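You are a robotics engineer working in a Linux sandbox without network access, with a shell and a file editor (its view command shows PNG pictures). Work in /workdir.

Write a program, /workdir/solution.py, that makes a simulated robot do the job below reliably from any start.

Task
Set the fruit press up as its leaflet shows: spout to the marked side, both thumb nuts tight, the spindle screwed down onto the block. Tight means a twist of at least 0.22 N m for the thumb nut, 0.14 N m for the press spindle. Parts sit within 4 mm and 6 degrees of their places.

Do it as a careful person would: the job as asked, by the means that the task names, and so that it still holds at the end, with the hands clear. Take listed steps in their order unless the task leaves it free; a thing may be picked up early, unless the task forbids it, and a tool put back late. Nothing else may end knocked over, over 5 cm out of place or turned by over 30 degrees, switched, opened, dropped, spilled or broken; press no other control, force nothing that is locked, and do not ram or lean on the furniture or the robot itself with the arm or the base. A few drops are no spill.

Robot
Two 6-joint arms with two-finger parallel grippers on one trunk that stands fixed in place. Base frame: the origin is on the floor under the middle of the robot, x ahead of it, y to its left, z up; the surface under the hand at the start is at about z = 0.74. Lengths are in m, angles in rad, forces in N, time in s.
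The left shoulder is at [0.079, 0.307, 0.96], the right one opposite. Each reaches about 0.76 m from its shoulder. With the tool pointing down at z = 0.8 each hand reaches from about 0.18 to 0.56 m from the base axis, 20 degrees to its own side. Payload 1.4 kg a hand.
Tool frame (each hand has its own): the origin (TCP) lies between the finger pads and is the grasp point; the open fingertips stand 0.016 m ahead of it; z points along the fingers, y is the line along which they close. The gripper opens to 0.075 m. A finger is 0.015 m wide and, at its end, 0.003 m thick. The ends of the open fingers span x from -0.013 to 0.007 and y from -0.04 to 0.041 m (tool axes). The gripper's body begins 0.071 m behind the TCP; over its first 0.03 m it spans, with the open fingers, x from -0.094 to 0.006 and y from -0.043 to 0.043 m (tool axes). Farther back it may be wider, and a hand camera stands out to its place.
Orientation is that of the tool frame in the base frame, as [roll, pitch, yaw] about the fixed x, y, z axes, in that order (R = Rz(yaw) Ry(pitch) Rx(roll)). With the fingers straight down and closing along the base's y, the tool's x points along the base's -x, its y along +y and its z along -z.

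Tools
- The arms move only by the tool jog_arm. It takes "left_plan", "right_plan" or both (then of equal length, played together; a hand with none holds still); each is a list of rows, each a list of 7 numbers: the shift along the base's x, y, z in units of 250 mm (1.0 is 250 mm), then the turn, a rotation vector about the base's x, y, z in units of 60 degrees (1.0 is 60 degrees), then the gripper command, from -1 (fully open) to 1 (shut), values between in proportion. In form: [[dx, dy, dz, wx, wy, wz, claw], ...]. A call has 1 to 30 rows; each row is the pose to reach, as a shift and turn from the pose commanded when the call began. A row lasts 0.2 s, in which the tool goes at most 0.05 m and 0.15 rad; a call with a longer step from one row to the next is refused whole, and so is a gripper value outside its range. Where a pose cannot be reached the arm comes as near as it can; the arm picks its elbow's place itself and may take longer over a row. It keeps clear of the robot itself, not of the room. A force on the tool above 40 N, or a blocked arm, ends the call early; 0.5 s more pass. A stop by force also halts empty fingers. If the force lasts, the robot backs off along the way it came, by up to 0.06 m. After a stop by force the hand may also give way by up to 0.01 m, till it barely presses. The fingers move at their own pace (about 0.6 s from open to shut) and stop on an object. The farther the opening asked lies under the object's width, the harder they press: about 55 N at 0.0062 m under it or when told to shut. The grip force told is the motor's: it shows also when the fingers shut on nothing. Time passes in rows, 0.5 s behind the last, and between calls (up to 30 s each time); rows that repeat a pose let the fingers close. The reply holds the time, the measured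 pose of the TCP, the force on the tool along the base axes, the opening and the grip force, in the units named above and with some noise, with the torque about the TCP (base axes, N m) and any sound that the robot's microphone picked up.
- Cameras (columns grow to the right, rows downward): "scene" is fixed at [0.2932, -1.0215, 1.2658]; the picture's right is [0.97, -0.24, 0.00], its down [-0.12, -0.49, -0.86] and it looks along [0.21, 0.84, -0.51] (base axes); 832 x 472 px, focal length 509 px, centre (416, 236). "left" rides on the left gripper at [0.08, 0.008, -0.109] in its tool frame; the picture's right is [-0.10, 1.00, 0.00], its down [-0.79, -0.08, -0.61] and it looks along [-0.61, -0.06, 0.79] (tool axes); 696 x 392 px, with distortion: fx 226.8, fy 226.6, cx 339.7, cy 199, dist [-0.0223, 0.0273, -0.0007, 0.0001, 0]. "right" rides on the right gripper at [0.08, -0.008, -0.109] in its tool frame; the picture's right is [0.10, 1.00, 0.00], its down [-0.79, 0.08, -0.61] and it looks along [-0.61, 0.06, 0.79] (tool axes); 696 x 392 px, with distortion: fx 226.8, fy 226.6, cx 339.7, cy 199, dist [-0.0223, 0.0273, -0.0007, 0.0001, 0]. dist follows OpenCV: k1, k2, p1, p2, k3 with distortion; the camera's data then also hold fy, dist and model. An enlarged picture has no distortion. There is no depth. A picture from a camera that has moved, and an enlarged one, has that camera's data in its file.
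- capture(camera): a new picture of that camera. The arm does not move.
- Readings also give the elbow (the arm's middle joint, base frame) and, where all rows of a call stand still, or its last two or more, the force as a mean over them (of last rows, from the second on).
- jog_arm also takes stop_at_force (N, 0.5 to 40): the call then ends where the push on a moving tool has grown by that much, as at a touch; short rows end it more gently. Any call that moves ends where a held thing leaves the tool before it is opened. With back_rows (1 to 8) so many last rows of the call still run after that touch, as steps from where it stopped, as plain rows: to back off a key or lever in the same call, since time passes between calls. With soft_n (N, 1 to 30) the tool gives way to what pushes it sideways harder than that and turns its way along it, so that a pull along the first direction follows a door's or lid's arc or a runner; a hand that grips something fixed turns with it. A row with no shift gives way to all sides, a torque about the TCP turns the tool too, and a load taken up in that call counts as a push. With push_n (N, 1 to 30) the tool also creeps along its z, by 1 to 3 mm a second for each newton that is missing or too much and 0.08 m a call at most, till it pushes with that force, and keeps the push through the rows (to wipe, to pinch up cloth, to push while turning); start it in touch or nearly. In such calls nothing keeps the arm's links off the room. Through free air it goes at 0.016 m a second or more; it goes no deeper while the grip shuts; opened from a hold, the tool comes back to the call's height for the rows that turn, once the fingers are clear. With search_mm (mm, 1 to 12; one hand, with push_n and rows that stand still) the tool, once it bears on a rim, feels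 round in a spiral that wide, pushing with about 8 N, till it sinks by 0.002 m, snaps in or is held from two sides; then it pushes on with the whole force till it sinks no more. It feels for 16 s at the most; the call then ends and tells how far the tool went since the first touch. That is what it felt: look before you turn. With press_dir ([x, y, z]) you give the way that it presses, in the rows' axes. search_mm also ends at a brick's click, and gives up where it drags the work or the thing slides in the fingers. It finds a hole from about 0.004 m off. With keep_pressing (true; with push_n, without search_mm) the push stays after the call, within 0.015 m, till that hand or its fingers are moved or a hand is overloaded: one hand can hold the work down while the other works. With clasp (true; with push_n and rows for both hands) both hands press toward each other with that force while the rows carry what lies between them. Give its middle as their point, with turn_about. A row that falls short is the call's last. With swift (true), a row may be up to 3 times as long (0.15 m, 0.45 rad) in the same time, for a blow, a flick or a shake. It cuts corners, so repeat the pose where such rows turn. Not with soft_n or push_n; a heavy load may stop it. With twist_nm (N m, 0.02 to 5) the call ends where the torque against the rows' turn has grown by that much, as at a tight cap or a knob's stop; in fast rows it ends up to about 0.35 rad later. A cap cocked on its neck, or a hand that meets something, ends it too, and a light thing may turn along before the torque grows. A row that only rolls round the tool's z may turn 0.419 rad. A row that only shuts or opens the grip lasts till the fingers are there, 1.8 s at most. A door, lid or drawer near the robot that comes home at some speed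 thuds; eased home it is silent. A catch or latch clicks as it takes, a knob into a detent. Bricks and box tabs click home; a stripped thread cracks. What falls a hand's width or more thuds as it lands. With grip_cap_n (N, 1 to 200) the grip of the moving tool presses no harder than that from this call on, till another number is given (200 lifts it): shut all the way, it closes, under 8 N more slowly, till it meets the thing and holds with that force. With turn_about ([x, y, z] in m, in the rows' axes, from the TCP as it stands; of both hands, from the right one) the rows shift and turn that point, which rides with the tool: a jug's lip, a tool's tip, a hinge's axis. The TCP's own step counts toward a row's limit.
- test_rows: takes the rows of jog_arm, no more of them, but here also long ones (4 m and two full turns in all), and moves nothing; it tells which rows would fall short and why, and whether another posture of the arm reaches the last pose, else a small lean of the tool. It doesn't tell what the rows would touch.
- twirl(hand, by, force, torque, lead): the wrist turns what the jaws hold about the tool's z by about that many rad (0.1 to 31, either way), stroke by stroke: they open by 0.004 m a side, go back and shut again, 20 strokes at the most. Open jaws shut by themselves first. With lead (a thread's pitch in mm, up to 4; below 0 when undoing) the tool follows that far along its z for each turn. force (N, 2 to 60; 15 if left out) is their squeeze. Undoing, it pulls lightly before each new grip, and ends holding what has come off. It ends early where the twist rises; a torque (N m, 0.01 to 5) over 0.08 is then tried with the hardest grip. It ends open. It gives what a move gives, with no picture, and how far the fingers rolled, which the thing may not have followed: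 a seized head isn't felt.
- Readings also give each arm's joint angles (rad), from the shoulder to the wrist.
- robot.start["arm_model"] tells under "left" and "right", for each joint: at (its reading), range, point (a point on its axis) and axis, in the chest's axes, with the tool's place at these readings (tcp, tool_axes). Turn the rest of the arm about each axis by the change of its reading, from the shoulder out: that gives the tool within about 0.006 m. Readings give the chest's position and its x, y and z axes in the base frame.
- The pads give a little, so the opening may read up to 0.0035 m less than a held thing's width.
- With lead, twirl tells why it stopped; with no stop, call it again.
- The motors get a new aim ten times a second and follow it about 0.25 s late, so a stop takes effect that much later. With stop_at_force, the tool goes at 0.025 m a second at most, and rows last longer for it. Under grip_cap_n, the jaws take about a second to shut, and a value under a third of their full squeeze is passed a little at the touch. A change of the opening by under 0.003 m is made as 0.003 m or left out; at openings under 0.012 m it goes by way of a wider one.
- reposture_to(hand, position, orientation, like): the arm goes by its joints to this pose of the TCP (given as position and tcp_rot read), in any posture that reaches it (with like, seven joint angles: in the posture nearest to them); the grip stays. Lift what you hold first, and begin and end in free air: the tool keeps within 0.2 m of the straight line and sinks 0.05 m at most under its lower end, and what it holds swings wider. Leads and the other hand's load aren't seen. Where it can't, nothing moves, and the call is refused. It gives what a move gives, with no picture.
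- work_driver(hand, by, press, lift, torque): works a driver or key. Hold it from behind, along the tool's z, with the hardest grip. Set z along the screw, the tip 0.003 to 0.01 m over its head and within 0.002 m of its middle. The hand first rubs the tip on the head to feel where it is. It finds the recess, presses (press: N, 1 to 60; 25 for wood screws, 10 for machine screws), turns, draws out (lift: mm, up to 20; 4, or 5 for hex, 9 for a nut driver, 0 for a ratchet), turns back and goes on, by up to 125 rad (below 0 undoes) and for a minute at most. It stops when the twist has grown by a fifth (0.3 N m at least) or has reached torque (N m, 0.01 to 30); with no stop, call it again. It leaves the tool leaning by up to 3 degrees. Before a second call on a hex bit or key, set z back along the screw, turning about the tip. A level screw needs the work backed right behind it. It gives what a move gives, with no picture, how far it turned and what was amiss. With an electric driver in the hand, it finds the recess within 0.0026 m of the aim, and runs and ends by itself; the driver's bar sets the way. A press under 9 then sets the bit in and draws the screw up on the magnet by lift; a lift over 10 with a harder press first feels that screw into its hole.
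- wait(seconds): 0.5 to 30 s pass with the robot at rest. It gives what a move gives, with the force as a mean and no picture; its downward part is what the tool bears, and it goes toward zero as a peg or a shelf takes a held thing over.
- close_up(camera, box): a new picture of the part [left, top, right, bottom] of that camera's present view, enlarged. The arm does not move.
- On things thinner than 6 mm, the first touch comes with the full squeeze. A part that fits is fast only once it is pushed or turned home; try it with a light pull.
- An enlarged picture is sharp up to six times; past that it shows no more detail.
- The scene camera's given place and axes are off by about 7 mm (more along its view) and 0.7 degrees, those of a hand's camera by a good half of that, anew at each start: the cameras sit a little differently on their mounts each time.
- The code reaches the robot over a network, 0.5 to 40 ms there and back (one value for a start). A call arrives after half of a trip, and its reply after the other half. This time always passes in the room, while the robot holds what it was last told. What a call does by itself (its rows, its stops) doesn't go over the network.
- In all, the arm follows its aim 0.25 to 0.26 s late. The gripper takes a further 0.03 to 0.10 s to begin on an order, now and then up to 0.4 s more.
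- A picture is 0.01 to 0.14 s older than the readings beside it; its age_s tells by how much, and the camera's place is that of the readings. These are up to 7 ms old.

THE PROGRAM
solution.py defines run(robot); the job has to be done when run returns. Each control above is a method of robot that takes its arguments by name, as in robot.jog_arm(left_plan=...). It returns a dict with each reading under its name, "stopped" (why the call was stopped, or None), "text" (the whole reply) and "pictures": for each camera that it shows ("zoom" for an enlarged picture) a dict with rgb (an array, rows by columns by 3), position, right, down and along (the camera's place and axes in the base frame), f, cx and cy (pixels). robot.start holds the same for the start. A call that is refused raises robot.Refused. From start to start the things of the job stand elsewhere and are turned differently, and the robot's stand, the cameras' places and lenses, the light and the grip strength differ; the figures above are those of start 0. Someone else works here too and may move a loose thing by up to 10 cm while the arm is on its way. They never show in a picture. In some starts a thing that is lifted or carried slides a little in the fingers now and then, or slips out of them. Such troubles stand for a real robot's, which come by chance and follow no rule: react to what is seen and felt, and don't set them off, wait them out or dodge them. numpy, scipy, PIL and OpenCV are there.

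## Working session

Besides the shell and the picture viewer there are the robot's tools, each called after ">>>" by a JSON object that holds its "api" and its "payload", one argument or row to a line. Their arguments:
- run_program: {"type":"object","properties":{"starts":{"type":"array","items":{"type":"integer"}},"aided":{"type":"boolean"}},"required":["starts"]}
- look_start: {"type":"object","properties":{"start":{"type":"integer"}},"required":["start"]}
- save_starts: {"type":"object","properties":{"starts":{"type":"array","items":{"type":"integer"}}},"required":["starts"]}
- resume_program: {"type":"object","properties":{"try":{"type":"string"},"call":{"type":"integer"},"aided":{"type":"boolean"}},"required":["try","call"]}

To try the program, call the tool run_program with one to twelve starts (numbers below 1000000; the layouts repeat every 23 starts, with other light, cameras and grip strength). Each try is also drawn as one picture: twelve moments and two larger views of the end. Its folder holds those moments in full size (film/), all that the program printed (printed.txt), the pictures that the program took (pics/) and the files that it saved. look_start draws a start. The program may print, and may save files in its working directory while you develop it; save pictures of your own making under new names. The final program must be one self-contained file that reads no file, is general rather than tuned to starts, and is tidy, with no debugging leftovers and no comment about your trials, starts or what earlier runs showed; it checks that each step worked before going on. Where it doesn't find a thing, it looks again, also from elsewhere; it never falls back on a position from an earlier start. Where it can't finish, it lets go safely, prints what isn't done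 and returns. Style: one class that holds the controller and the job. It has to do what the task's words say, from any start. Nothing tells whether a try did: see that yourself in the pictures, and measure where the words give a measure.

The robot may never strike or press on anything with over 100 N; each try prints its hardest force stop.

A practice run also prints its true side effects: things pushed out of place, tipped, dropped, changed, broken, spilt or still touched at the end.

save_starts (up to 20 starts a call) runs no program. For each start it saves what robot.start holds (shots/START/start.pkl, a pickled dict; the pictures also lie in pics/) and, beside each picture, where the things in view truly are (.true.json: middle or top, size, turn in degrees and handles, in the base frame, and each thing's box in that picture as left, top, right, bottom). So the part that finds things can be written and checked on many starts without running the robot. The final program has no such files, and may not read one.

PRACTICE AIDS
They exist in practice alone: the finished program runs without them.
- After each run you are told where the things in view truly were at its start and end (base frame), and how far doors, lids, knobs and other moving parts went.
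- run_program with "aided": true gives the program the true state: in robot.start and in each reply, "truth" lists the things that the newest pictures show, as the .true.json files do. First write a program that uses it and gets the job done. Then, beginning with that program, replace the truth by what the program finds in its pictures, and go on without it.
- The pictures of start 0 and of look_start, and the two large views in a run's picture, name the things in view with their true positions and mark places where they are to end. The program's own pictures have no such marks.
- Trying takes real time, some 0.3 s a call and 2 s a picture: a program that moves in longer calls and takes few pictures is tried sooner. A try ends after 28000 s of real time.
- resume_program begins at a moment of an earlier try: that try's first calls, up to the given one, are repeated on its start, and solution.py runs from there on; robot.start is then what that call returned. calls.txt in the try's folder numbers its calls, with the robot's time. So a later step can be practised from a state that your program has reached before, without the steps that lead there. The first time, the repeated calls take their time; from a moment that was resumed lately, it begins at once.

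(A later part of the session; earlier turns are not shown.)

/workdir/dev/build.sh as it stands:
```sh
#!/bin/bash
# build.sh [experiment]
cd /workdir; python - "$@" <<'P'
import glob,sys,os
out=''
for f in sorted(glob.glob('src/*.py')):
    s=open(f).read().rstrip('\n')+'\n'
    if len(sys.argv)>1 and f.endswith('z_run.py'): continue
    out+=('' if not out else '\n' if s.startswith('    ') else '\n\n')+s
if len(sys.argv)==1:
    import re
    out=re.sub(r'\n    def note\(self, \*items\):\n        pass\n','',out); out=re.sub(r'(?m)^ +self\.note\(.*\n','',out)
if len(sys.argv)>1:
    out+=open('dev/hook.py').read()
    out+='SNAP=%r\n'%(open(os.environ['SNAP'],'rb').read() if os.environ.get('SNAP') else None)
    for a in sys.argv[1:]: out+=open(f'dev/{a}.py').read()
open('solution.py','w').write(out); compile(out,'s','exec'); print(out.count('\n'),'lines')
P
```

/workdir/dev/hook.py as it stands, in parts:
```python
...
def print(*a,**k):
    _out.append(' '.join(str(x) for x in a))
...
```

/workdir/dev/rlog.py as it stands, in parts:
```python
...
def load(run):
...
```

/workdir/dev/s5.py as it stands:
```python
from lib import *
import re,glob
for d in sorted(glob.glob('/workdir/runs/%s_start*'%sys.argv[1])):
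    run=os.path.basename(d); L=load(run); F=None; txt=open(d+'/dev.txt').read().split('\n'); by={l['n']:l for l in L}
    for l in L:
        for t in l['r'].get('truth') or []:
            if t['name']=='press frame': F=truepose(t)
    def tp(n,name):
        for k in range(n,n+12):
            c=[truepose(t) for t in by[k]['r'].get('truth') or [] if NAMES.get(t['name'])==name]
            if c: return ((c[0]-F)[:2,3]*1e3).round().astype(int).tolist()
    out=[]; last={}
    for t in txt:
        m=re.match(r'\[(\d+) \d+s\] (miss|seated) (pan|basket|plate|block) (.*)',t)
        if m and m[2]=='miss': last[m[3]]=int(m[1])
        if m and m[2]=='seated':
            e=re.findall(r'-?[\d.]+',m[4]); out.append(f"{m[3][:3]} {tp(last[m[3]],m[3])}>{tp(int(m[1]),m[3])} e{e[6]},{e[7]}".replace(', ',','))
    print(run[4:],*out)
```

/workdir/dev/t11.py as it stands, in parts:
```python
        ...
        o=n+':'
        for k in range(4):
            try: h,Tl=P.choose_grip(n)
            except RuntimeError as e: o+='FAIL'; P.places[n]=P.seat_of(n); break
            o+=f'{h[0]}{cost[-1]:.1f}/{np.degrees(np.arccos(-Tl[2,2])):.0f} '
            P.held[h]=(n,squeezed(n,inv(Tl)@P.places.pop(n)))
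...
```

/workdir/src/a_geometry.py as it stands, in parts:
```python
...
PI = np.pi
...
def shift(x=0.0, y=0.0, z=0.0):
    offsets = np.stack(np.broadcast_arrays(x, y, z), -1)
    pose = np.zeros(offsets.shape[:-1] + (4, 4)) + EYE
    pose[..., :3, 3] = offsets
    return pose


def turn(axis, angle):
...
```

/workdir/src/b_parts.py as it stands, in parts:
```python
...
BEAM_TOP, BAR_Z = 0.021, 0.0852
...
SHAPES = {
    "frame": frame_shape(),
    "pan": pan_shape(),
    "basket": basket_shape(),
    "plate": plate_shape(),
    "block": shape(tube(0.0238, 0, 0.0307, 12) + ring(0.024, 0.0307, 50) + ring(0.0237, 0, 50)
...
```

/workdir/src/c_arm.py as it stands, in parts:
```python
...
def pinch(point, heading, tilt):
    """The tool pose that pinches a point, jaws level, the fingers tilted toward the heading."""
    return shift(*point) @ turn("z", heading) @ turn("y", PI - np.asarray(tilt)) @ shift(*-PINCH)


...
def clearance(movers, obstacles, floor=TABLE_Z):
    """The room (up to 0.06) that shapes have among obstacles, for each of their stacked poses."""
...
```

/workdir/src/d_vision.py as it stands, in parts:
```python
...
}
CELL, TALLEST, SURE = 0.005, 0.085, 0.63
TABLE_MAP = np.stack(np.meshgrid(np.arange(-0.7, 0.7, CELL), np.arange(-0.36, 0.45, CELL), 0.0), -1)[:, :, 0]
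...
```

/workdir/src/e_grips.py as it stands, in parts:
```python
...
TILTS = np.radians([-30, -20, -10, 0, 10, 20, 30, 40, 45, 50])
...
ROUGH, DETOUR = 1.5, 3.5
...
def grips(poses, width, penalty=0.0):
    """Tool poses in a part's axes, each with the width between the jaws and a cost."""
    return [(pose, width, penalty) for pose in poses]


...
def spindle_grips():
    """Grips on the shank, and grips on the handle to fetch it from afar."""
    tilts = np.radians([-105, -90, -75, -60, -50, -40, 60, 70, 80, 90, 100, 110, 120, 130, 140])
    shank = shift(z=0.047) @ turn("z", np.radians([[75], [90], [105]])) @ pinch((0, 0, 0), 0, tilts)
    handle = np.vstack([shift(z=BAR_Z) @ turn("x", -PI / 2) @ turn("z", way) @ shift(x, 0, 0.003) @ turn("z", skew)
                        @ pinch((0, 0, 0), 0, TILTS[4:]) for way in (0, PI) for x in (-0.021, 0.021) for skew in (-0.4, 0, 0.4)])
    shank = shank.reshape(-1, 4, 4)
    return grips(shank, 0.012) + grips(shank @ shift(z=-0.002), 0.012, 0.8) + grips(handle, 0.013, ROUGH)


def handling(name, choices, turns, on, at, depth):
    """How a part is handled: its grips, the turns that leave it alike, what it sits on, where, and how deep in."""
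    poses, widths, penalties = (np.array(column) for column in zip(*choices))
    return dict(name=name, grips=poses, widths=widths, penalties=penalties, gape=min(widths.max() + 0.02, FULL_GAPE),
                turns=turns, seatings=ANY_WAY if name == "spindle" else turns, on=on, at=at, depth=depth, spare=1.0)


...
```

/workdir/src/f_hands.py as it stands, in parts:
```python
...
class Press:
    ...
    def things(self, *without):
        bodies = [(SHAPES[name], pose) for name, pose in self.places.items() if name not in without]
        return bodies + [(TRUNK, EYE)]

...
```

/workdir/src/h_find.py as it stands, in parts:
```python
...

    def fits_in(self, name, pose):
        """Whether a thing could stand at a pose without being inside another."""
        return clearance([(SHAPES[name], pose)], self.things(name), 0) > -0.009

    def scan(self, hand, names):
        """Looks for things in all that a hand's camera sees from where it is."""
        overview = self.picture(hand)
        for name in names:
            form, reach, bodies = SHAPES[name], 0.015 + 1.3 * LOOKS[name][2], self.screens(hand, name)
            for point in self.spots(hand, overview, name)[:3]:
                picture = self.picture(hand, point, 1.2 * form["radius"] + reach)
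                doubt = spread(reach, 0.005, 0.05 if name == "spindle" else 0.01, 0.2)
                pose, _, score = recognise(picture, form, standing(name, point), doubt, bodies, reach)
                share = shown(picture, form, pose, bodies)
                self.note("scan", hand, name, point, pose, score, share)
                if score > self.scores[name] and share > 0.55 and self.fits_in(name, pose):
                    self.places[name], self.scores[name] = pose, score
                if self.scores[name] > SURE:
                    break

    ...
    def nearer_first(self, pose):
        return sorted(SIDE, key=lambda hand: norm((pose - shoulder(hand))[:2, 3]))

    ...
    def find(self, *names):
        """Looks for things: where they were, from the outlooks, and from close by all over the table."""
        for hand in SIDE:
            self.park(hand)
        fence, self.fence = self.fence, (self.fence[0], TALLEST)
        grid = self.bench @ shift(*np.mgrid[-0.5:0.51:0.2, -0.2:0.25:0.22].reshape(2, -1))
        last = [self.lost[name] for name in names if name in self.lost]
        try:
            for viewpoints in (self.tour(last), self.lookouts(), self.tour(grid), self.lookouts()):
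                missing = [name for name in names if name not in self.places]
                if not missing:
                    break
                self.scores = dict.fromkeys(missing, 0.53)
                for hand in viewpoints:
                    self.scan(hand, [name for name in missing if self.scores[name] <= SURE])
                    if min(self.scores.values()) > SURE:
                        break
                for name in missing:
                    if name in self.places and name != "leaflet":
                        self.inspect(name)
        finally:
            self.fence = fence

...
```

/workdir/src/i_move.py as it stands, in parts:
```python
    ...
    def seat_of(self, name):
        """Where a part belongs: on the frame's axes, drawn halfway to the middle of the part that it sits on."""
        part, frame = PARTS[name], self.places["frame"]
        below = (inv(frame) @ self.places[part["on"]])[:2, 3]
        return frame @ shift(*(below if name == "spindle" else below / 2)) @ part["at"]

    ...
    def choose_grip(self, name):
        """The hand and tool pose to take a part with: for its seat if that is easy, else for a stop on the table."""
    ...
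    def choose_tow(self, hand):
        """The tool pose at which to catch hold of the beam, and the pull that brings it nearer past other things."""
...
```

View /tmp/k2.png

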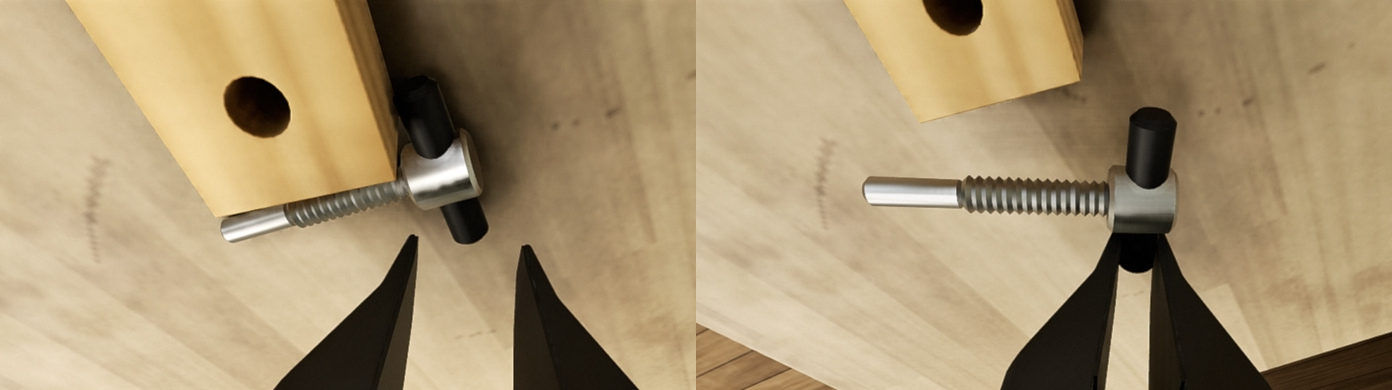

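```bash
cd /workdir; python - <<'P'
def sub(f,a,b):
    s=open(f).read(); assert s.count(a)==1,(f,a,s.count(a)); open(f,'w').write(s.replace(a,b))
s=open('src/e_grips.py').read()
a=s.index('    handle = np.vstack('); b=s.index('def handling')
s=s[:a]+'''    handle = [grip for way in (0, PI) for x in (-0.021, 0.021) for skew in (-0.4, 0, 0.4)
              for grip in grips(shift(z=BAR_Z) @ turn("x", -PI / 2) @ turn("z", way) @ shift(x, 0, 0.003) @ turn("z", skew)
                                @ pinch((0, 0, 0), 0, TILTS[4:]), 0.013, ROUGH + 4 * abs(skew))]
    shank = shank.reshape(-1, 4, 4)
    return grips(shank, 0.012) + grips(shank @ shift(z=-0.002), 0.012, 0.8) + handle


'''+s[b:]
open('src/e_grips.py','w').write(s)
sub('src/h_find.py','''    def fits_in(self, name, pose):
        """Whether a thing could stand at a pose without being inside another."""
        return clearance([(SHAPES[name], pose)], self.things(name), 0) > -0.009
''','''    def fits_in(self, name, pose, *without):
        """Whether a thing could stand at a pose without being inside another."""
        return clearance([(SHAPES[name], pose)], self.things(name, *without), 0) > -0.009

    def claim(self, name, pose, score):
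        """Takes a thing to stand at a pose, unless a better match is in the way. Worse ones in the way are dropped."""
        worse = [other for other, best in self.scores.items() if best < score and other in self.places and other != name]
        if self.fits_in(name, pose, *worse):
            self.places[name], self.scores[name] = pose, score
            for other in worse:
                if not self.fits_in(other, self.places[other]):
                    del self.places[other]
                    self.scores[other] = LIKELY
''')
sub('src/h_find.py','''                if score > self.scores[name] and share > 0.55 and self.fits_in(name, pose):
                    self.places[name], self.scores[name] = pose, score
''','''                if score > self.scores[name] and share > 0.55:
                    self.claim(name, pose, score)
''')
sub('src/h_find.py','dict.fromkeys(missing, 0.53)','dict.fromkeys(missing, LIKELY)')
sub('src/d_vision.py','CELL, TALLEST, SURE = 0.005, 0.085, 0.63','CELL, TALLEST = 0.005, 0.085\nLIKELY, SURE = 0.53, 0.63')
s=open('dev/t11.py').read()
s=s.replace('''            try: h,Tl=P.choose_grip(n)
            except RuntimeError as e: o+='FAIL'; P.places[n]=P.seat_of(n); break
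''','''            try:
                c=P.choose_grip(n)
                if c is None and n=='beam':
                    Tl,pull=P.choose_tow(P.nearer_first(P.places[n])[0]); o+=f'TOW{cost[-1]:.1f} '; P.places[n]=pull@P.places[n]; continue
                if c is None: raise RuntimeError
                h,Tl=c
            except RuntimeError as e: o+='FAIL'; P.places[n]=P.seat_of(n); break
''').replace('for k in range(4):','for k in range(5):')
open('dev/t11.py','w').write(s)
P
dev/build.sh devp e10; cd dev; export OMP_NUM_THREADS=1; (ONLY=beam,spindle timeout 550 python t11.py 0 1 2 3 4 5 6 7 8 9 > /tmp/a.txt &  ONLY=beam,spindle timeout 550 python t11.py 10 11 12 13 14 15 16 17 18 19 > /tmp/b.txt; wait); cat /tmp/a.txt /tmp/b.txt
```

```text
1894 lines
0 y0.21 beam:r6.4/7 (4.0) r2.2/20 (1.3)  spindle:r3.0/5 (1.2) Sr50/105/1.7  13
1 y0.21 beam:TOW1.9 r6.6/7 (4.0) r2.1/20 (1.2)  spindle:r3.0/5 (1.2) Sr50/105/1.7  28
2 y0.21 beam:r2.1/45 (0.9)  spindle:r3.0/5 (1.2) Sl50/105/1.7  7
3 y0.21 beam:r2.2/45 (1.0)  spindle:r5.1/20 (5.0) r2.8/5 (1.2) Sl50/105/1.7  16
4 y0.21 beam:r6.8/12 (3.8) r2.1/20 (1.2)  spindle:r2.8/5 (1.2) Sr50/105/1.7  13
5 y0.22 beam:l2.0/30 (0.8)  spindle:l4.0/35 (1.2) Sl40/105/1.7  5
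6 y0.32 beam:r4.3/20 (2.0)  spindle:r6.4/48 (4.9) l2.7/5 (1.2) Sr50/105/1.7  17
7 y0.21 beam:r2.2/20 (1.2)  spindle:r2.8/5 (1.2) Sr50/105/1.7  6
8 y0.21 beam:r3.3/30 (1.8)  spindle:r5.1/5 (5.0) r2.9/25 (1.2) Sr45/105/1.7  13
9 y0.21 beam:r2.3/40 (1.1)  spindle:r5.4/45 (5.2) r3.1/5 (1.2) Sr50/105/1.7  17
10 y0.21 beam:r6.4/7 (4.0) r2.2/20 (1.3)  spindle:r5.1/11 (4.7) r2.8/5 (1.2) Sr50/105/1.7  25
11 y0.21 beam:l2.1/50 (0.8)  spindle:r3.2/5 (1.4) Sl50/105/1.7  8
12 y0.21 beam:TOW4.5 l5.5/50 (4.8) r2.6/10 (1.7)  spindle:r6.2/48 (5.1) r2.9/5 (1.3) Sr45/105/1.7  38
13 y0.21 beam:r7.1/21 (1.1)  spindle:r3.2/5 (1.2) Sr50/105/1.7  7
14 y0.22 beam:r2.7/20 (1.5)  spindle:r5.3/21 (4.7) r2.8/5 (1.2) Sr50/105/1.7  16
15 y0.21 beam:TOW0.5 r6.8/21 (1.2)  spindle:r3.6/5 (1.5) Sr50/105/1.7  10
16 y0.21 beam:r2.0/50 (0.8)  spindle:r5.4/40 (4.9) r2.8/5 (1.2) Sl50/105/1.7  18
17 y0.21 beam:TOW3.0 r6.3/7 (4.4) r2.5/50 (1.2)  spindle:r3.0/5 (1.2) Sr50/105/1.7  13
18 y0.21 beam:r2.1/40 (0.9)  spindle:r4.3/35 (1.3) Sr50/105/1.7  6
19 y0.21 beam:r4.7/30 (4.6) l2.5/50 (1.2)  spindle:r2.7/5 (1.2) Sl50/105/1.7  8
```

>>> {"api": "run_program", "payload": {
  "starts": [24,35,36,38,40,29,33,27,23,28,32,42],
  "aided": true
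}}

```text
start 24: the program ran to its end; ended at 1606 s after 1091 calls; force stops 0; side effects: none; picture: runs/022_start24/film.png
truly, at the start (base frame, m): juice pan middle [0.594, 0.182, 0.751], turned -115.0 degrees; slatted press basket middle [0.315, -0.275, 0.782], turned -157.0 degrees; pressing plate middle [0.391, 0.279, 0.754], turned -104.0 degrees; packing block middle [0.257, 0.062, 0.756], turned 93.0 degrees; cross beam middle [0.659, -0.235, 0.751], turned -84.0 degrees; thumb nut middle [0.331, -0.389, 0.793], turned -74.0 degrees; thumb nut middle [0.345, -0.437, 0.793], turned -74.0 degrees; press spindle middle [0.467, -0.442, 0.748], turned 36.0 degrees; spindle rest middle [0.346, -0.442, 0.761], turned -74.0 degrees; press frame middle [0.495, -0.1, 0.833], turned -90.0 degrees
truly, at the end (base frame, m): juice pan middle [0.48, -0.1, 0.777], turned -90.0 degrees; slatted press basket middle [0.496, -0.099, 0.812], turned -105.0 degrees; pressing plate middle [0.496, -0.101, 0.846], turned 168.0 degrees; packing block middle [0.496, -0.101, 0.86], turned -17.0 degrees; cross beam middle [0.495, -0.099, 0.907], turned -90.0 degrees; thumb nut middle [0.495, -0.188, 0.929], turned -1.0 degrees; thumb nut middle [0.495, -0.012, 0.929], turned 147.0 degrees; press spindle middle [0.495, -0.099, 0.925], turned 82.0 degrees; spindle rest middle [0.346, -0.442, 0.761], turned -74.0 degrees; press frame middle [0.495, -0.1, 0.833], turned -90.0 degrees
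The press is set up.
real 2305 sim 1606.0 calls 1091 in calls 2093

start 35: the program ran to its end; ended at 1613 s after 1091 calls; force stops 0; side effects: none; picture: runs/022_start35/film.png
truly, at the start (base frame, m): juice pan middle [0.493, -0.011, 0.751], turned 94.0 degrees; slatted press basket middle [0.319, -0.383, 0.782], turned -12.0 degrees; pressing plate middle [0.334, 0.12, 0.754], turned 88.0 degrees; packing block middle [0.311, -0.024, 0.756], turned 129.0 degrees; cross beam middle [0.632, -0.149, 0.751], turned 97.0 degrees; thumb nut middle [0.483, -0.47, 0.793], turned -107.0 degrees; thumb nut middle [0.468, -0.518, 0.793], turned -107.0 degrees; press spindle middle [0.555, -0.73, 0.748], turned -166.0 degrees; press frame middle [0.495, -0.25, 0.833], turned -90.0 degrees; spindle rest middle [0.467, -0.523, 0.761], turned -107.0 degrees
truly, at the end (base frame, m): juice pan middle [0.481, -0.25, 0.777], turned -90.0 degrees; slatted press basket middle [0.496, -0.25, 0.812], turned 129.0 degrees; pressing plate middle [0.495, -0.251, 0.846], turned 33.0 degrees; packing block middle [0.496, -0.251, 0.86], turned 70.0 degrees; cross beam middle [0.495, -0.249, 0.907], turned 90.0 degrees; thumb nut middle [0.495, -0.162, 0.929], turned 72.0 degrees; thumb nut middle [0.495, -0.338, 0.929], turned 18.0 degrees; press spindle middle [0.495, -0.249, 0.925], turned 63.0 degrees; press frame middle [0.495, -0.25, 0.833], turned -90.0 degrees; spindle rest middle [0.467, -0.523, 0.761], turned -107.0 degrees; clay seedling pot middle [-0.1, 0.605, 0.964], turned 0.0 degrees
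Trying again: the pan is not where it was
Trying again: stopped in row 6 (right hand): the held thing left the tool; the commanded pose is now the measured one
Trying again: stopped in row 3 (right hand): the held thing left the tool; the commanded pose is now the measured one
The press is set up.
real 2322 sim 1613.0 calls 1091 in calls 2106

start 36: the program ran to its end; ended at 1579 s after 1107 calls; force stops 0; side effects: none; picture: runs/022_start36/film.png
truly, at the start (base frame, m): juice pan middle [0.457, 0.167, 0.751], turned -82.0 degrees; slatted press basket middle [0.616, -0.316, 0.782], turned -14.0 degrees; pressing plate middle [0.453, 0.353, 0.754], turned 28.0 degrees; packing block middle [0.674, 0.124, 0.756], turned -26.0 degrees; cross beam middle [0.618, -0.533, 0.751], turned -87.0 degrees; thumb nut middle [0.374, -0.3, 0.793], turned -71.0 degrees; thumb nut middle [0.391, -0.347, 0.793], turned -71.0 degrees; press spindle middle [0.506, -0.329, 0.748], turned 82.0 degrees; spindle rest middle [0.392, -0.352, 0.761], turned -71.0 degrees; clay seedling pot middle [0.05, 0.755, 0.964], turned 0.0 degrees
truly, at the end (base frame, m): juice pan middle [0.478, -0.099, 0.777], turned -90.0 degrees; slatted press basket middle [0.495, -0.099, 0.812], turned 7.0 degrees; pressing plate middle [0.495, -0.098, 0.846], turned -63.0 degrees; packing block middle [0.496, -0.098, 0.86], turned -24.0 degrees; cross beam middle [0.494, -0.099, 0.907], turned 90.0 degrees; thumb nut middle [0.495, -0.012, 0.929], turned 108.0 degrees; thumb nut middle [0.495, -0.188, 0.929], turned -11.0 degrees; press spindle middle [0.494, -0.099, 0.925], turned 68.0 degrees; spindle rest middle [0.392, -0.352, 0.761], turned -71.0 degrees
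The press is set up.
real 2300 sim 1579.5 calls 1107 in calls 2095

start 38: the program ran to its end; ended at 1736 s after 1193 calls; force stops 0; side effects: none; picture: runs/022_start38/film.png
truly, at the start (base frame, m): juice pan middle [0.502, 0.141, 0.751], turned 3.0 degrees; slatted press basket middle [0.287, -0.231, 0.782], turned -172.0 degrees; pressing plate middle [0.349, 0.236, 0.754], turned -162.0 degrees; packing block middle [0.633, 0.206, 0.756], turned 161.0 degrees; cross beam middle [0.657, -0.474, 0.751], turned -92.0 degrees; thumb nut middle [0.371, -0.401, 0.793], turned -63.0 degrees; thumb nut middle [0.394, -0.446, 0.793], turned -63.0 degrees; press spindle middle [0.519, -0.539, 0.748], turned 147.0 degrees; press frame middle [0.495, -0.1, 0.833], turned -90.0 degrees; spindle rest middle [0.396, -0.45, 0.761], turned -63.0 degrees
truly, at the end (base frame, m): juice pan middle [0.48, -0.101, 0.777], turned -89.0 degrees; slatted press basket middle [0.496, -0.1, 0.812], turned -136.0 degrees; pressing plate middle [0.496, -0.1, 0.846], turned 137.0 degrees; packing block middle [0.496, -0.099, 0.86], turned 148.0 degrees; cross beam middle [0.496, -0.101, 0.907], turned 90.0 degrees; thumb nut middle [0.495, -0.188, 0.929], turned -5.0 degrees; thumb nut middle [0.495, -0.012, 0.929], turned 152.0 degrees; press spindle middle [0.496, -0.101, 0.925], turned 78.0 degrees; spindle rest middle [0.396, -0.45, 0.761], turned -63.0 degrees
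Trying again: the basket is not where it was
Trying again: stopped in row 1 (right hand): the held thing left the tool; the commanded pose is now the measured one
The press is set up.
real 2441 sim 1735.8 calls 1193 in calls 2216

start 40: the program ran to its end; ended at 1640 s after 1143 calls; force stops 0; side effects: none; picture: runs/022_start40/film.png
truly, at the start (base frame, m): juice pan middle [0.466, 0.184, 0.751], turned -69.0 degrees; slatted press basket middle [0.492, -0.249, 0.782], turned 173.0 degrees; pressing plate middle [0.359, 0.359, 0.754], turned -123.0 degrees; packing block middle [0.611, 0.34, 0.756], turned -110.0 degrees; cross beam middle [0.648, -0.385, 0.751], turned -99.0 degrees; thumb nut middle [0.424, -0.381, 0.793], turned -115.0 degrees; thumb nut middle [0.403, -0.426, 0.793], turned -115.0 degrees; press spindle middle [0.565, -0.443, 0.748], turned -33.0 degrees; spindle rest middle [0.401, -0.431, 0.761], turned -115.0 degrees; press frame middle [0.545, -0.05, 0.833], turned -90.0 degrees
truly, at the end (base frame, m): juice pan middle [0.528, -0.051, 0.777], turned -90.0 degrees; slatted press basket middle [0.544, -0.05, 0.812], turned 176.0 degrees; pressing plate middle [0.544, -0.048, 0.846], turned -101.0 degrees; packing block middle [0.545, -0.049, 0.86], turned -145.0 degrees; cross beam middle [0.545, -0.049, 0.907], turned 90.0 degrees; thumb nut middle [0.545, 0.038, 0.929], turned 79.0 degrees; thumb nut middle [0.545, -0.138, 0.929], turned -43.0 degrees; press spindle middle [0.545, -0.049, 0.925], turned 92.0 degrees; spindle rest middle [0.401, -0.431, 0.761], turned -115.0 degrees
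Trying again: the plate is not where it was
The press is set up.
real 2364 sim 1640.3 calls 1143 in calls 2151

start 29: the program ran to its end; ended at 1584 s after 1052 calls; force stops 0; side effects: none; picture: runs/022_start29/film.png
truly, at the start (base frame, m): juice pan middle [0.504, 0.068, 0.751], turned -95.0 degrees; slatted press basket middle [0.252, -0.273, 0.782], turned -149.0 degrees; pressing plate middle [0.318, 0.24, 0.754], turned 2.0 degrees; packing block middle [0.475, 0.192, 0.756], turned 83.0 degrees; cross beam middle [0.53, -0.468, 0.751], turned 92.0 degrees; thumb nut middle [0.461, -0.357, 0.793], turned -89.0 degrees; thumb nut middle [0.462, -0.407, 0.793], turned -89.0 degrees; press spindle middle [0.758, -0.42, 0.748], turned -47.0 degrees; spindle rest middle [0.462, -0.412, 0.761], turned -89.0 degrees; press frame middle [0.495, -0.15, 0.833], turned -90.0 degrees
truly, at the end (base frame, m): juice pan middle [0.478, -0.15, 0.777], turned -90.0 degrees; slatted press basket middle [0.495, -0.151, 0.812], turned -30.0 degrees; pressing plate middle [0.495, -0.149, 0.846], turned -71.0 degrees; packing block middle [0.495, -0.149, 0.86], turned 106.0 degrees; cross beam middle [0.496, -0.15, 0.907], turned -90.0 degrees; thumb nut middle [0.495, -0.062, 0.929], turned 58.0 degrees; thumb nut middle [0.495, -0.238, 0.929], turned 19.0 degrees; press spindle middle [0.496, -0.15, 0.925], turned 73.0 degrees; spindle rest middle [0.462, -0.412, 0.761], turned -89.0 degrees; press frame middle [0.495, -0.15, 0.833], turned -90.0 degrees
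Trying again: the basket is not where it was
The press is set up.
real 2258 sim 1583.9 calls 1052 in calls 2029

start 33: the program ran to its end; ended at 1909 s after 1263 calls; force stops 0; side effects: none; picture: runs/022_start33/film.png
truly, at the start (base frame, m): juice pan middle [0.541, 0.076, 0.751], turned 2.0 degrees; slatted press basket middle [0.276, -0.263, 0.782], turned 148.0 degrees; pressing plate middle [0.474, 0.251, 0.754], turned 99.0 degrees; packing block middle [0.378, 0.053, 0.756], turned 78.0 degrees; cross beam middle [0.582, -0.466, 0.751], turned -112.0 degrees; thumb nut middle [0.412, -0.455, 0.793], turned -105.0 degrees; thumb nut middle [0.399, -0.503, 0.793], turned -105.0 degrees; press spindle middle [0.372, -0.601, 0.748], turned 82.0 degrees; press frame middle [0.495, -0.15, 0.833], turned -90.0 degrees; spindle rest middle [0.398, -0.508, 0.761], turned -105.0 degrees; clay seedling pot middle [0.05, 0.705, 0.964], turned 0.0 degrees
truly, at the end (base frame, m): juice pan middle [0.478, -0.151, 0.777], turned -90.0 degrees; slatted press basket middle [0.495, -0.151, 0.812], turned -17.0 degrees; pressing plate middle [0.494, -0.149, 0.846], turned 110.0 degrees; packing block middle [0.494, -0.15, 0.86], turned 59.0 degrees; cross beam middle [0.496, -0.151, 0.907], turned -90.0 degrees; thumb nut middle [0.495, -0.062, 0.929], turned 94.0 degrees; thumb nut middle [0.495, -0.238, 0.929], turned 40.0 degrees; press spindle middle [0.496, -0.151, 0.925], turned 75.0 degrees; spindle rest middle [0.397, -0.508, 0.761], turned -106.0 degrees; press frame middle [0.495, -0.15, 0.833], turned -90.0 degrees
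Trying again: the pan is not where it was
The press is set up.
real 2648 sim 1908.8 calls 1263 in calls 2379

start 27: the program ran to its end; ended at 1598 s after 1086 calls; force stops 0; side effects: none; picture: runs/022_start27/film.png
truly, at the start (base frame, m): juice pan middle [0.544, 0.128, 0.751], turned -102.0 degrees; slatted press basket middle [0.403, -0.308, 0.782], turned -73.0 degrees; pressing plate middle [0.465, 0.358, 0.754], turned 38.0 degrees; packing block middle [0.389, 0.068, 0.756], turned 151.0 degrees; cross beam middle [0.621, -0.428, 0.751], turned 65.0 degrees; thumb nut middle [0.488, -0.434, 0.793], turned -87.0 degrees; thumb nut middle [0.49, -0.484, 0.793], turned -87.0 degrees; press spindle middle [0.344, -0.46, 0.748], turned 156.0 degrees; spindle rest middle [0.49, -0.489, 0.761], turned -87.0 degrees; clay seedling pot middle [0.05, 0.755, 0.964], turned 0.0 degrees
truly, at the end (base frame, m): juice pan middle [0.479, -0.1, 0.777], turned -90.0 degrees; slatted press basket middle [0.495, -0.1, 0.812], turned 19.0 degrees; pressing plate middle [0.495, -0.1, 0.846], turned 35.0 degrees; packing block middle [0.496, -0.1, 0.86], turned 138.0 degrees; cross beam middle [0.494, -0.1, 0.907], turned 90.0 degrees; thumb nut middle [0.495, -0.012, 0.929], turned 84.0 degrees; thumb nut middle [0.495, -0.188, 0.929], turned 17.0 degrees; press spindle middle [0.494, -0.1, 0.925], turned 82.0 degrees; spindle rest middle [0.49, -0.489, 0.761], turned -87.0 degrees; press frame middle [0.495, -0.1, 0.833], turned -90.0 degrees
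Trying again: the beam is not where it was
The press is set up.
real 2332 sim 1598.3 calls 1086 in calls 2131

start 23: the program ran to its end; ended at 1668 s after 1118 calls; force stops 0; side effects: none; picture: runs/022_start23/film.png
truly, at the start (base frame, m): juice pan middle [0.585, 0.087, 0.751], turned 95.0 degrees; slatted press basket middle [0.268, -0.245, 0.782], turned 64.0 degrees; pressing plate middle [0.386, 0.117, 0.754], turned 71.0 degrees; packing block middle [0.557, 0.216, 0.756], turned -173.0 degrees; cross beam middle [0.598, -0.392, 0.751], turned 86.0 degrees; thumb nut middle [0.458, -0.339, 0.793], turned -67.0 degrees; thumb nut middle [0.478, -0.385, 0.793], turned -67.0 degrees; press spindle middle [0.401, -0.564, 0.748], turned 15.0 degrees; spindle rest middle [0.48, -0.39, 0.761], turned -67.0 degrees; press frame middle [0.495, -0.15, 0.833], turned -90.0 degrees; clay seedling pot middle [0.05, 0.705, 0.964], turned 0.0 degrees
truly, at the end (base frame, m): juice pan middle [0.478, -0.15, 0.777], turned -90.0 degrees; slatted press basket middle [0.494, -0.15, 0.812], turned -91.0 degrees; pressing plate middle [0.495, -0.149, 0.846], turned 43.0 degrees; packing block middle [0.495, -0.148, 0.86], turned 140.0 degrees; cross beam middle [0.494, -0.151, 0.907], turned -90.0 degrees; thumb nut middle [0.495, -0.062, 0.929], turned 103.0 degrees; thumb nut middle [0.495, -0.238, 0.929], turned 36.0 degrees; press spindle middle [0.494, -0.151, 0.925], turned 76.0 degrees; spindle rest middle [0.48, -0.39, 0.761], turned -67.0 degrees; press frame middle [0.495, -0.15, 0.833], turned -90.0 degrees
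Trying again: the pan is not where it was
Trying again: the pan is not where it was
Trying again: row 1 steps farther than a row can; nothing moved
The press is set up.
real 2415 sim 1668.5 calls 1117 in calls 2197

start 28: the program ran to its end; ended at 2062 s after 1575 calls; force stops 0; side effects: none; picture: runs/022_start28/film.png
truly, at the start (base frame, m): juice pan middle [0.222, 0.685, 0.751], turned 42.0 degrees; slatted press basket middle [0.743, 0.173, 0.782], turned -141.0 degrees; pressing plate middle [0.053, 0.5, 0.754], turned 89.0 degrees; packing block middle [0.152, 0.592, 0.756], turned 120.0 degrees; cross beam middle [0.603, 0.385, 0.751], turned 147.0 degrees; thumb nut middle [0.486, 0.077, 0.793], turned -70.0 degrees; thumb nut middle [0.503, 0.03, 0.793], turned -70.0 degrees; press spindle middle [0.533, 0.195, 0.748], turned -118.0 degrees; spindle rest middle [0.504, 0.025, 0.761], turned -70.0 degrees; press frame middle [0.385, 0.385, 0.833], turned -45.0 degrees
truly, at the end (base frame, m): juice pan middle [0.372, 0.376, 0.777], turned -46.0 degrees; slatted press basket middle [0.382, 0.388, 0.812], turned -85.0 degrees; pressing plate middle [0.385, 0.387, 0.846], turned -113.0 degrees; packing block middle [0.384, 0.386, 0.86], turned 119.0 degrees; cross beam middle [0.385, 0.385, 0.907], turned 135.0 degrees; thumb nut middle [0.323, 0.447, 0.929], turned 89.0 degrees; thumb nut middle [0.448, 0.323, 0.929], turned 48.0 degrees; press spindle middle [0.385, 0.385, 0.925], turned 156.0 degrees; press frame middle [0.385, 0.385, 0.833], turned -45.0 degrees
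Trying again: the plate is not where it was
Trying again: the plate is not where it was
Trying again: the plate doesn't go in
The press is set up.
real 2853 sim 2062.3 calls 1575 in calls 2589

start 32: the program ran to its end; ended at 1578 s after 1053 calls; force stops 0; side effects: none; picture: runs/022_start32/film.png
truly, at the start (base frame, m): juice pan middle [0.295, 0.127, 0.751], turned -79.0 degrees; slatted press basket middle [0.25, -0.23, 0.782], turned -106.0 degrees; pressing plate middle [0.53, 0.309, 0.754], turned 117.0 degrees; packing block middle [0.447, 0.06, 0.756], turned 72.0 degrees; cross beam middle [0.564, -0.457, 0.751], turned -55.0 degrees; thumb nut middle [0.374, -0.361, 0.793], turned -60.0 degrees; thumb nut middle [0.399, -0.404, 0.793], turned -60.0 degrees; press spindle middle [0.543, -0.681, 0.748], turned 115.0 degrees; spindle rest middle [0.402, -0.409, 0.761], turned -60.0 degrees; press frame middle [0.495, -0.15, 0.833], turned -90.0 degrees
truly, at the end (base frame, m): juice pan middle [0.48, -0.15, 0.777], turned -90.0 degrees; slatted press basket middle [0.496, -0.15, 0.812], turned 92.0 degrees; pressing plate middle [0.495, -0.15, 0.846], turned 112.0 degrees; packing block middle [0.495, -0.15, 0.86], turned 27.0 degrees; cross beam middle [0.495, -0.149, 0.907], turned 90.0 degrees; thumb nut middle [0.495, -0.062, 0.929], turned 137.0 degrees; thumb nut middle [0.495, -0.238, 0.929], turned 32.0 degrees; press spindle middle [0.495, -0.149, 0.925], turned 134.0 degrees; spindle rest middle [0.402, -0.409, 0.761], turned -60.0 degrees; press frame middle [0.495, -0.15, 0.833], turned -90.0 degrees
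The press is set up.
real 2252 sim 1577.5 calls 1053 in calls 2051

start 42: the program ran to its end; ended at 1804 s after 1270 calls; force stops 0; side effects: none; picture: runs/022_start42/film.png
truly, at the start (base frame, m): juice pan middle [0.514, 0.3, 0.751], turned -63.0 degrees; slatted press basket middle [0.667, -0.15, 0.782], turned -179.0 degrees; pressing plate middle [0.5, 0.531, 0.754], turned -180.0 degrees; packing block middle [0.355, 0.08, 0.756], turned 135.0 degrees; cross beam middle [0.607, -0.339, 0.751], turned 122.0 degrees; thumb nut middle [0.474, -0.19, 0.793], turned -111.0 degrees; thumb nut middle [0.456, -0.236, 0.793], turned -111.0 degrees; press spindle middle [0.32, -0.334, 0.748], turned 113.0 degrees; spindle rest middle [0.454, -0.241, 0.761], turned -111.0 degrees; press frame middle [0.545, 0.05, 0.833], turned -90.0 degrees
truly, at the end (base frame, m): juice pan middle [0.529, 0.051, 0.777], turned -90.0 degrees; slatted press basket middle [0.544, 0.052, 0.812], turned 168.0 degrees; pressing plate middle [0.543, 0.053, 0.846], turned 154.0 degrees; packing block middle [0.543, 0.053, 0.86], turned -146.0 degrees; cross beam middle [0.546, 0.049, 0.907], turned -90.0 degrees; thumb nut middle [0.545, -0.038, 0.929], turned -39.0 degrees; thumb nut middle [0.545, 0.138, 0.929], turned -23.0 degrees; press spindle middle [0.546, 0.049, 0.925], turned 91.0 degrees; spindle rest middle [0.454, -0.241, 0.761], turned -111.0 degrees
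Trying again: stopped in row 6 (right hand): the held thing left the tool; the commanded pose is now the measured one
Trying again: the spindle is not where it was
Trying again: stopped in row 6 (right hand): the held thing left the tool; the commanded pose is now the measured one
The press is set up.
real 2559 sim 1804.0 calls 1270 in calls 2329
```

```bash
cd /workdir/dev; python s5.py 022; cat > tr.py <<'P'
import pickle,numpy as np,sys
r=sys.argv[1]; L=pickle.load(open(f'../runs/{r}/log.pkl','rb')); last={}
F=[t for l in L for t in l['r'].get('truth') or [] if t['name']=='press frame'][0]['centre']
for l in L:
    if l['name']!='close_up': continue
    for t in l['r'].get('truth') or []:
        if t['name'].split()[-1] in sys.argv[2:]:
            c=tuple(int(round(x)) for x in (np.array(t['centre'])-F)[:3]*1000)
            if max(map(abs,c[:2]))<25 and last.get(t['name'])!=c: print(l['n'],t['name'].split()[-1],c,t['tilt'],end=' | ')
            last[t['name']]=c
print()
P
python tr.py 022_start28 pan basket plate; python tr.py 022_start42 pan basket plate block;  sed -n '/INSTALL plate/,/INSTALL beam/p' ../runs/022_start42/dev.txt | grep -E "miss|seated|caught|gauge" | cut -c1-170
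```

```text
start23 pan [-2,0]>[-1,-1] e-0.3,0.4 bas [0,0]>[-1,0] e0.2,-0.4 pla [-1,-1]>[-1,-1] e0.7,0.0 blo [0,2]>[-1,2] e0.7,-0.5
start24 pan [1,0]>[-1,1] e-0.2,-0.2 bas [2,1]>[1,1] e0.5,-0.3 pla [0,1]>[0,2] e0.1,-0.4 blo [1,-2]>[1,-1] e0.3,-0.2
start27 pan [0,0]>[-1,1] e0.4,-0.2 bas [0,1]>[-2,0] e0.2,-0.0 pla [0,1]>[-1,1] e0.1,0.3 blo [1,-1]>[1,-1] e-0.2,0.2
start28 pan [0,-1]>[0,0] e-0.6,-0.8 bas [2,1]>[2,2] e-0.8,-0.7 pla [0,2]>[-1,2] e-0.1,-0.2 blo [0,1]>[-1,1] e-0.3,-0.0
start29 pan [0,-1]>[-1,0] e0.5,-0.5 bas [0,-1]>[0,-1] e0.2,-0.0 pla [0,0]>[0,0] e0.1,0.6 blo [0,1]>[0,1] e0.2,-0.5
start32 pan [1,0]>[1,0] e0.1,-0.2 bas [1,0]>[1,0] e-0.3,-0.1 pla [-1,0]>[-1,0] e0.0,0.3 blo [0,-1]>[0,0] e-0.2,-0.3
start33 pan [-1,-1]>[-1,-1] e-0.1,-0.1 bas [0,-1]>[0,-1] e-0.4,0.6 pla [0,1]>[0,1] e0.2,-0.1 blo [0,0]>[-1,0] e0.1,0.1
start35 pan [0,0]>[2,0] e-0.1,0.2 bas [1,0]>[1,0] e-0.4,0.2 pla [0,-1]>[0,-1] e0.4,0.4 blo [0,-1]>[1,-1] e-0.2,-0.3
start36 pan [-1,2]>[-1,1] e-0.1,0.3 bas [-1,1]>[-1,1] e0.0,0.0 pla [0,1]>[0,1] e-0.1,0.3 blo [0,2]>[1,1] e-0.4,0.2
start38 pan [1,-1]>[1,-1] e-0.3,0.0 bas [1,-1]>[1,0] e-0.0,-0.6 pla [1,0]>[1,0] e0.4,-0.2 blo [1,0]>[1,1] e-0.1,-0.6
start40 pan [-1,-1]>[-1,-1] e0.1,0.6 bas [-1,0]>[-1,0] e0.1,0.4 pla [-1,0]>[-1,1] e0.1,-0.4 blo [0,1]>[0,1] e-0.4,-0.2
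start42 pan [1,1]>[0,1] e0.2,0.1 bas [-1,2]>[-2,2] e-0.1,-0.5 pla [-1,2]>[-1,2] e-0.4,0.6 blo [-2,2]>[-2,2] e0.3,0.1
529 pan (-10, -11, -29) 0 | 533 pan (-10, -12, -29) 0 | 541 pan (-11, -12, -43) 0 | 555 pan (-11, -11, -56) 0 | 606 basket (0, 2, 13) 0 | 618 basket (2, 0, 1) 0 | 619 basket (1, 0, 1) 0 | 642 pan (-10, -11, -56) 0 | 642 basket (2, 2, -21) 0 | 700 plate (2, 4, 50) 0 | 711 plate (2, 1, 40) 0 | 834 pan (-14, -9, -56) 0 | 834 basket (-3, 3, -21) 0 | 834 plate (-12, 12, 49) 2 | 866 plate (0, -1, 50) 0 | 877 plate (0, 1, 39) 0 | 920 pan (-13, -9, -56) 0 | 920 basket (-3, 2, -21) 0 | 920 plate (-1, 2, 13) 0 | 981 plate (0, 2, 13) 0 | 1099 basket (-3, 3, -21) 0 | 
137 pan (-22, 3, -28) 0 | 141 pan (-21, 3, -28) 0 | 149 pan (-16, 2, -41) 0 | 154 pan (-15, 2, -41) 0 | 172 pan (-16, 1, -56) 0 | 210 basket (2, 4, 12) 1 | 224 basket (-1, -1, -2) 0 | 229 basket (-1, -1, -1) 0 | 233 basket (1, 0, 1) 0 | 238 basket (1, 0, 2) 0 | 256 basket (-2, 2, -21) 0 | 292 plate (-2, 0, 52) 1 | 302 plate (-1, 2, 39) 0 | 307 plate (-1, 2, 40) 0 | 336 basket (-1, 2, -21) 0 | 336 plate (-1, 2, 13) 0 | 373 block (-1, 4, 59) 1 | 383 block (-2, 0, 46) 0 | 409 plate (-2, 3, 13) 0 | 409 block (-2, 2, 27) 0 | 882 block (-2, 3, 27) 0 | 
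[294 345s] gauge left plate 0.71 [-0.7, -0.0, 1.9, -0.1, 0.0, 0.0] vs true [0.6, -0.5, -0.1, 0.9, -0.2, 134.5]
[297 349s] gauge right plate 0.71 [-0.6, 0.9, 1.8, -0.1, -0.1, 0.0] vs true [0.6, 0.4, -0.2, 0.8, -0.2, 134.5]
[297 349s] miss plate [0.8, 1.0, -12.1, -0.4, -0.5, 0.2] F [-1.9, 0.8, -0.3] vs true [0.2, -0.2, 0.1, 0.8, -0.2, 134.5]
[303 353s] gauge left plate 0.71 [-0.1, 0.1, -0.4, 0.2, -0.1, -0.0] vs true [0.1, -0.4, -0.1, 0.1, -0.0, 135.0]
[305 353s] gauge right plate 0.7 [-0.2, 0.3, 0.2, -0.1, 0.0, -0.0] vs true [0.0, -0.2, 0.5, 0.1, 0.3, 135.0]
[308 357s] gauge right plate 0.67 [0.3, -0.4, 1.3, -0.0, -0.2, -0.0] vs true [0.5, -0.9, 1.5, -0.1, 0.2, 135.0]
[308 357s] miss plate [-0.2, -1.1, 0.6, 0.1, -0.0, -0.2] F [-0.1, 0.6, -1.8] vs true [0.2, -0.1, 0.4, -0.0, 0.2, 134.9]
[312 361s] miss plate [0.1, -0.0, -27.3, -0.2, 0.1, -0.2] F [-1.8, 1.0, -0.5] vs true [-1.2, -1.2, 0.3, 0.0, -0.3, 135.0]
[313 362s] miss plate [-2.6, 0.9, -24.5, 0.1, 0.6, 0.1] F [-0.3, -0.5, 0.7] vs true [-0.5, -1.2, -0.5, -0.7, -0.2, 134.6]
[314 363s] miss plate [-1.5, 0.6, -21.8, 0.2, 0.4, 0.1] F [0.7, -0.5, 2.3] vs true [-0.5, -0.8, -0.2, -0.5, -0.0, 134.7]
[314 363s] caught 0.0218 0.0104
[320 369s] miss plate [-0.6, -1.6, -24.6, 0.1, -0.0, 0.0] F [0.4, -0.5, -0.9] vs true [-0.4, 0.4, 0.6, -0.0, 0.2, 134.7]
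[321 370s] miss plate [-2.2, -0.6, -24.6, 0.3, 0.4, 0.0] F [-0.3, 0.6, 1.5] vs true [0.2, 0.3, -0.4, -0.7, 0.2, 134.7]
[322 372s] miss plate [-0.5, -1.1, -16.7, 0.0, 0.1, 0.1] F [0.1, 0.3, 1.4] vs true [-0.5, -1.2, -0.3, -0.2, -0.0, 134.6]
[323 373s] miss plate [0.3, -2.6, -7.6, -0.2, -0.4, -0.0] F [-0.6, -0.5, 0.1] vs true [-0.3, 0.3, -0.4, 0.5, -0.1, 134.8]
[324 374s] miss plate [-1.0, -1.1, -2.9, 0.0, -0.1, 0.1] F [0.1, -0.3, 0.7] vs true [-0.0, -0.1, -0.1, 0.1, 0.0, 134.6]
[325 376s] miss plate [-1.4, -1.3, 0.2, 0.1, 0.1, 0.1] F [0.2, 1.0, 1.0] vs true [0.4, 0.1, -0.2, -0.2, 0.1, 134.7]
[332 381s] miss plate [0.5, -0.5, -1.5, -0.0, -0.3, -0.0] F [-1.4, 0.2, -0.6] vs true [-0.5, -0.7, 0.5, 0.3, 0.1, 134.8]
[337 385s] gauge left plate 0.76 [0.5, 0.1, 0.0, -0.4, -0.6, 0.0] vs true [-0.4, 0.5, 0.1, -0.4, 0.2, 134.8]
[339 385s] gauge right plate 0.74 [0.5, -1.3, 1.3, 0.2, -0.3, -0.0] vs true [-0.3, -1.0, 1.4, 0.3, -0.3, 134.8]
[342 389s] gauge right plate 0.68 [0.1, -0.1, 0.7, 0.2, -0.7, -0.0] vs true [-0.8, 0.2, 0.8, -0.1, -0.4, 134.8]
[342 389s] seated plate ([-0.4, 1.8, 0.3, 0.0, -0.1, 0.0], 'vs true [-0.4, 0.6, 0.3, -0.0, -0.1, 134.8]', 'z', 0.0923)
[375 428s] gauge left block 0.73 [0.3, 2.6, 2.0, -0.4, 0.0, -0.0] vs true [0.2, 0.3, 1.0, -0.2, -0.1, 146.1]
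[378 432s] gauge right block 0.83 [1.4, 3.1, 0.3, -1.0, 1.5, 0.0] vs true [1.3, 0.8, -0.6, 1.5, 1.3, 146.1]
[378 432s] miss block [-0.5, -2.7, -12.5, -0.1, -0.1, 0.0] F [-0.8, 1.1, 0.1] vs true [0.8, -0.0, 0.5, 0.2, -0.1, 146.0]
[384 436s] gauge left block 0.73 [-0.9, -1.6, 0.3, -0.1, -0.1, -0.0] vs true [0.4, -0.4, 1.1, -0.5, 0.3, 145.9]
[386 436s] gauge right block 0.74 [-0.7, -1.2, 0.1, 0.3, 0.6, -0.0] vs true [0.6, -0.1, 0.9, 0.7, -0.0, 145.9]
[389 439s] gauge right block 0.68 [-0.6, -0.7, -0.3, -0.0, 0.3, -0.0] vs true [0.7, 0.5, 0.5, 0.1, 0.3, 145.9]
[389 439s] miss block [0.7, 1.7, 0.1, 0.2, -0.0, 0.1] F [-0.5, -0.5, -0.2] vs true [0.7, -0.4, 0.9, -0.1, 0.3, 145.9]
[394 444s] miss block [0.0, -0.4, -18.1, -0.0, 0.1, -0.1] F [1.1, -0.9, 0.1] vs true [0.3, 0.7, 0.1, -0.2, -0.1, 147.1]
[395 445s] miss block [-0.9, -0.0, -18.5, 0.1, 0.3, 0.0] F [-0.4, 0.5, -0.3] vs true [1.2, 0.3, 0.5, -0.5, 0.0, 147.0]
[396 446s] miss block [-0.9, 0.7, -14.4, 0.2, 0.5, 0.0] F [2.0, 0.5, 1.8] vs true [0.2, -0.4, 0.4, -0.7, 0.0, 147.0]
[397 447s] miss block [-3.2, 0.5, -13.2, 0.4, 0.8, -0.0] F [-3.1, 1.2, 3.4] vs true [0.5, 0.8, -0.8, -1.2, 0.2, 147.0]
[397 447s] caught 0.0132 0.0178
[401 452s] miss block [2.9, -0.1, -15.2, -0.1, -0.3, 0.1] F [1.1, 0.4, 0.2] vs true [-0.6, -0.6, 0.2, 0.4, 0.0, 146.9]
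[402 453s] miss block [0.5, -1.0, -13.4, 0.3, 0.3, -0.1] F [2.0, -0.7, 0.4] vs true [0.8, 0.3, 0.4, -0.5, 0.2, 147.1]
[403 454s] miss block [0.6, -1.4, -9.3, 0.3, 0.3, -0.1] F [3.1, -2.8, 0.3] vs true [0.7, 0.7, 0.3, -0.5, 0.2, 146.1]
[404 456s] miss block [2.0, -1.5, -0.7, -0.2, -0.1, -0.0] F [-0.5, -0.1, 0.5] vs true [0.3, -0.2, 0.7, 0.2, -0.2, 146.0]
[405 456s] miss block [0.4, -0.3, -0.8, -0.0, 0.1, -0.1] F [1.3, -1.2, 0.2] vs true [0.9, -0.4, -0.2, -0.2, -0.1, 146.1]
[410 461s] gauge left block 0.83 [1.2, 0.1, -0.1, -0.2, -0.4, -0.0] vs true [1.3, -0.3, 0.3, -0.7, -0.1, 146.0]
[412 461s] gauge right block 0.74 [0.0, 3.0, -0.5, 0.8, 0.1, 0.0] vs true [0.1, 2.5, -0.1, 0.3, -1.2, 146.0]
[415 464s] gauge right block 0.74 [1.0, 1.9, -0.4, 0.4, -0.2, 0.0] vs true [1.1, 1.4, 0.0, -0.2, -0.8, 146.0]
[415 464s] seated block ([-1.0, 0.8, 0.7, 0.3, -0.3, 0.0], 'vs true [0.3, 0.1, 0.7, -0.2, -0.5, 146.0]', 'z', 0.1047)
```

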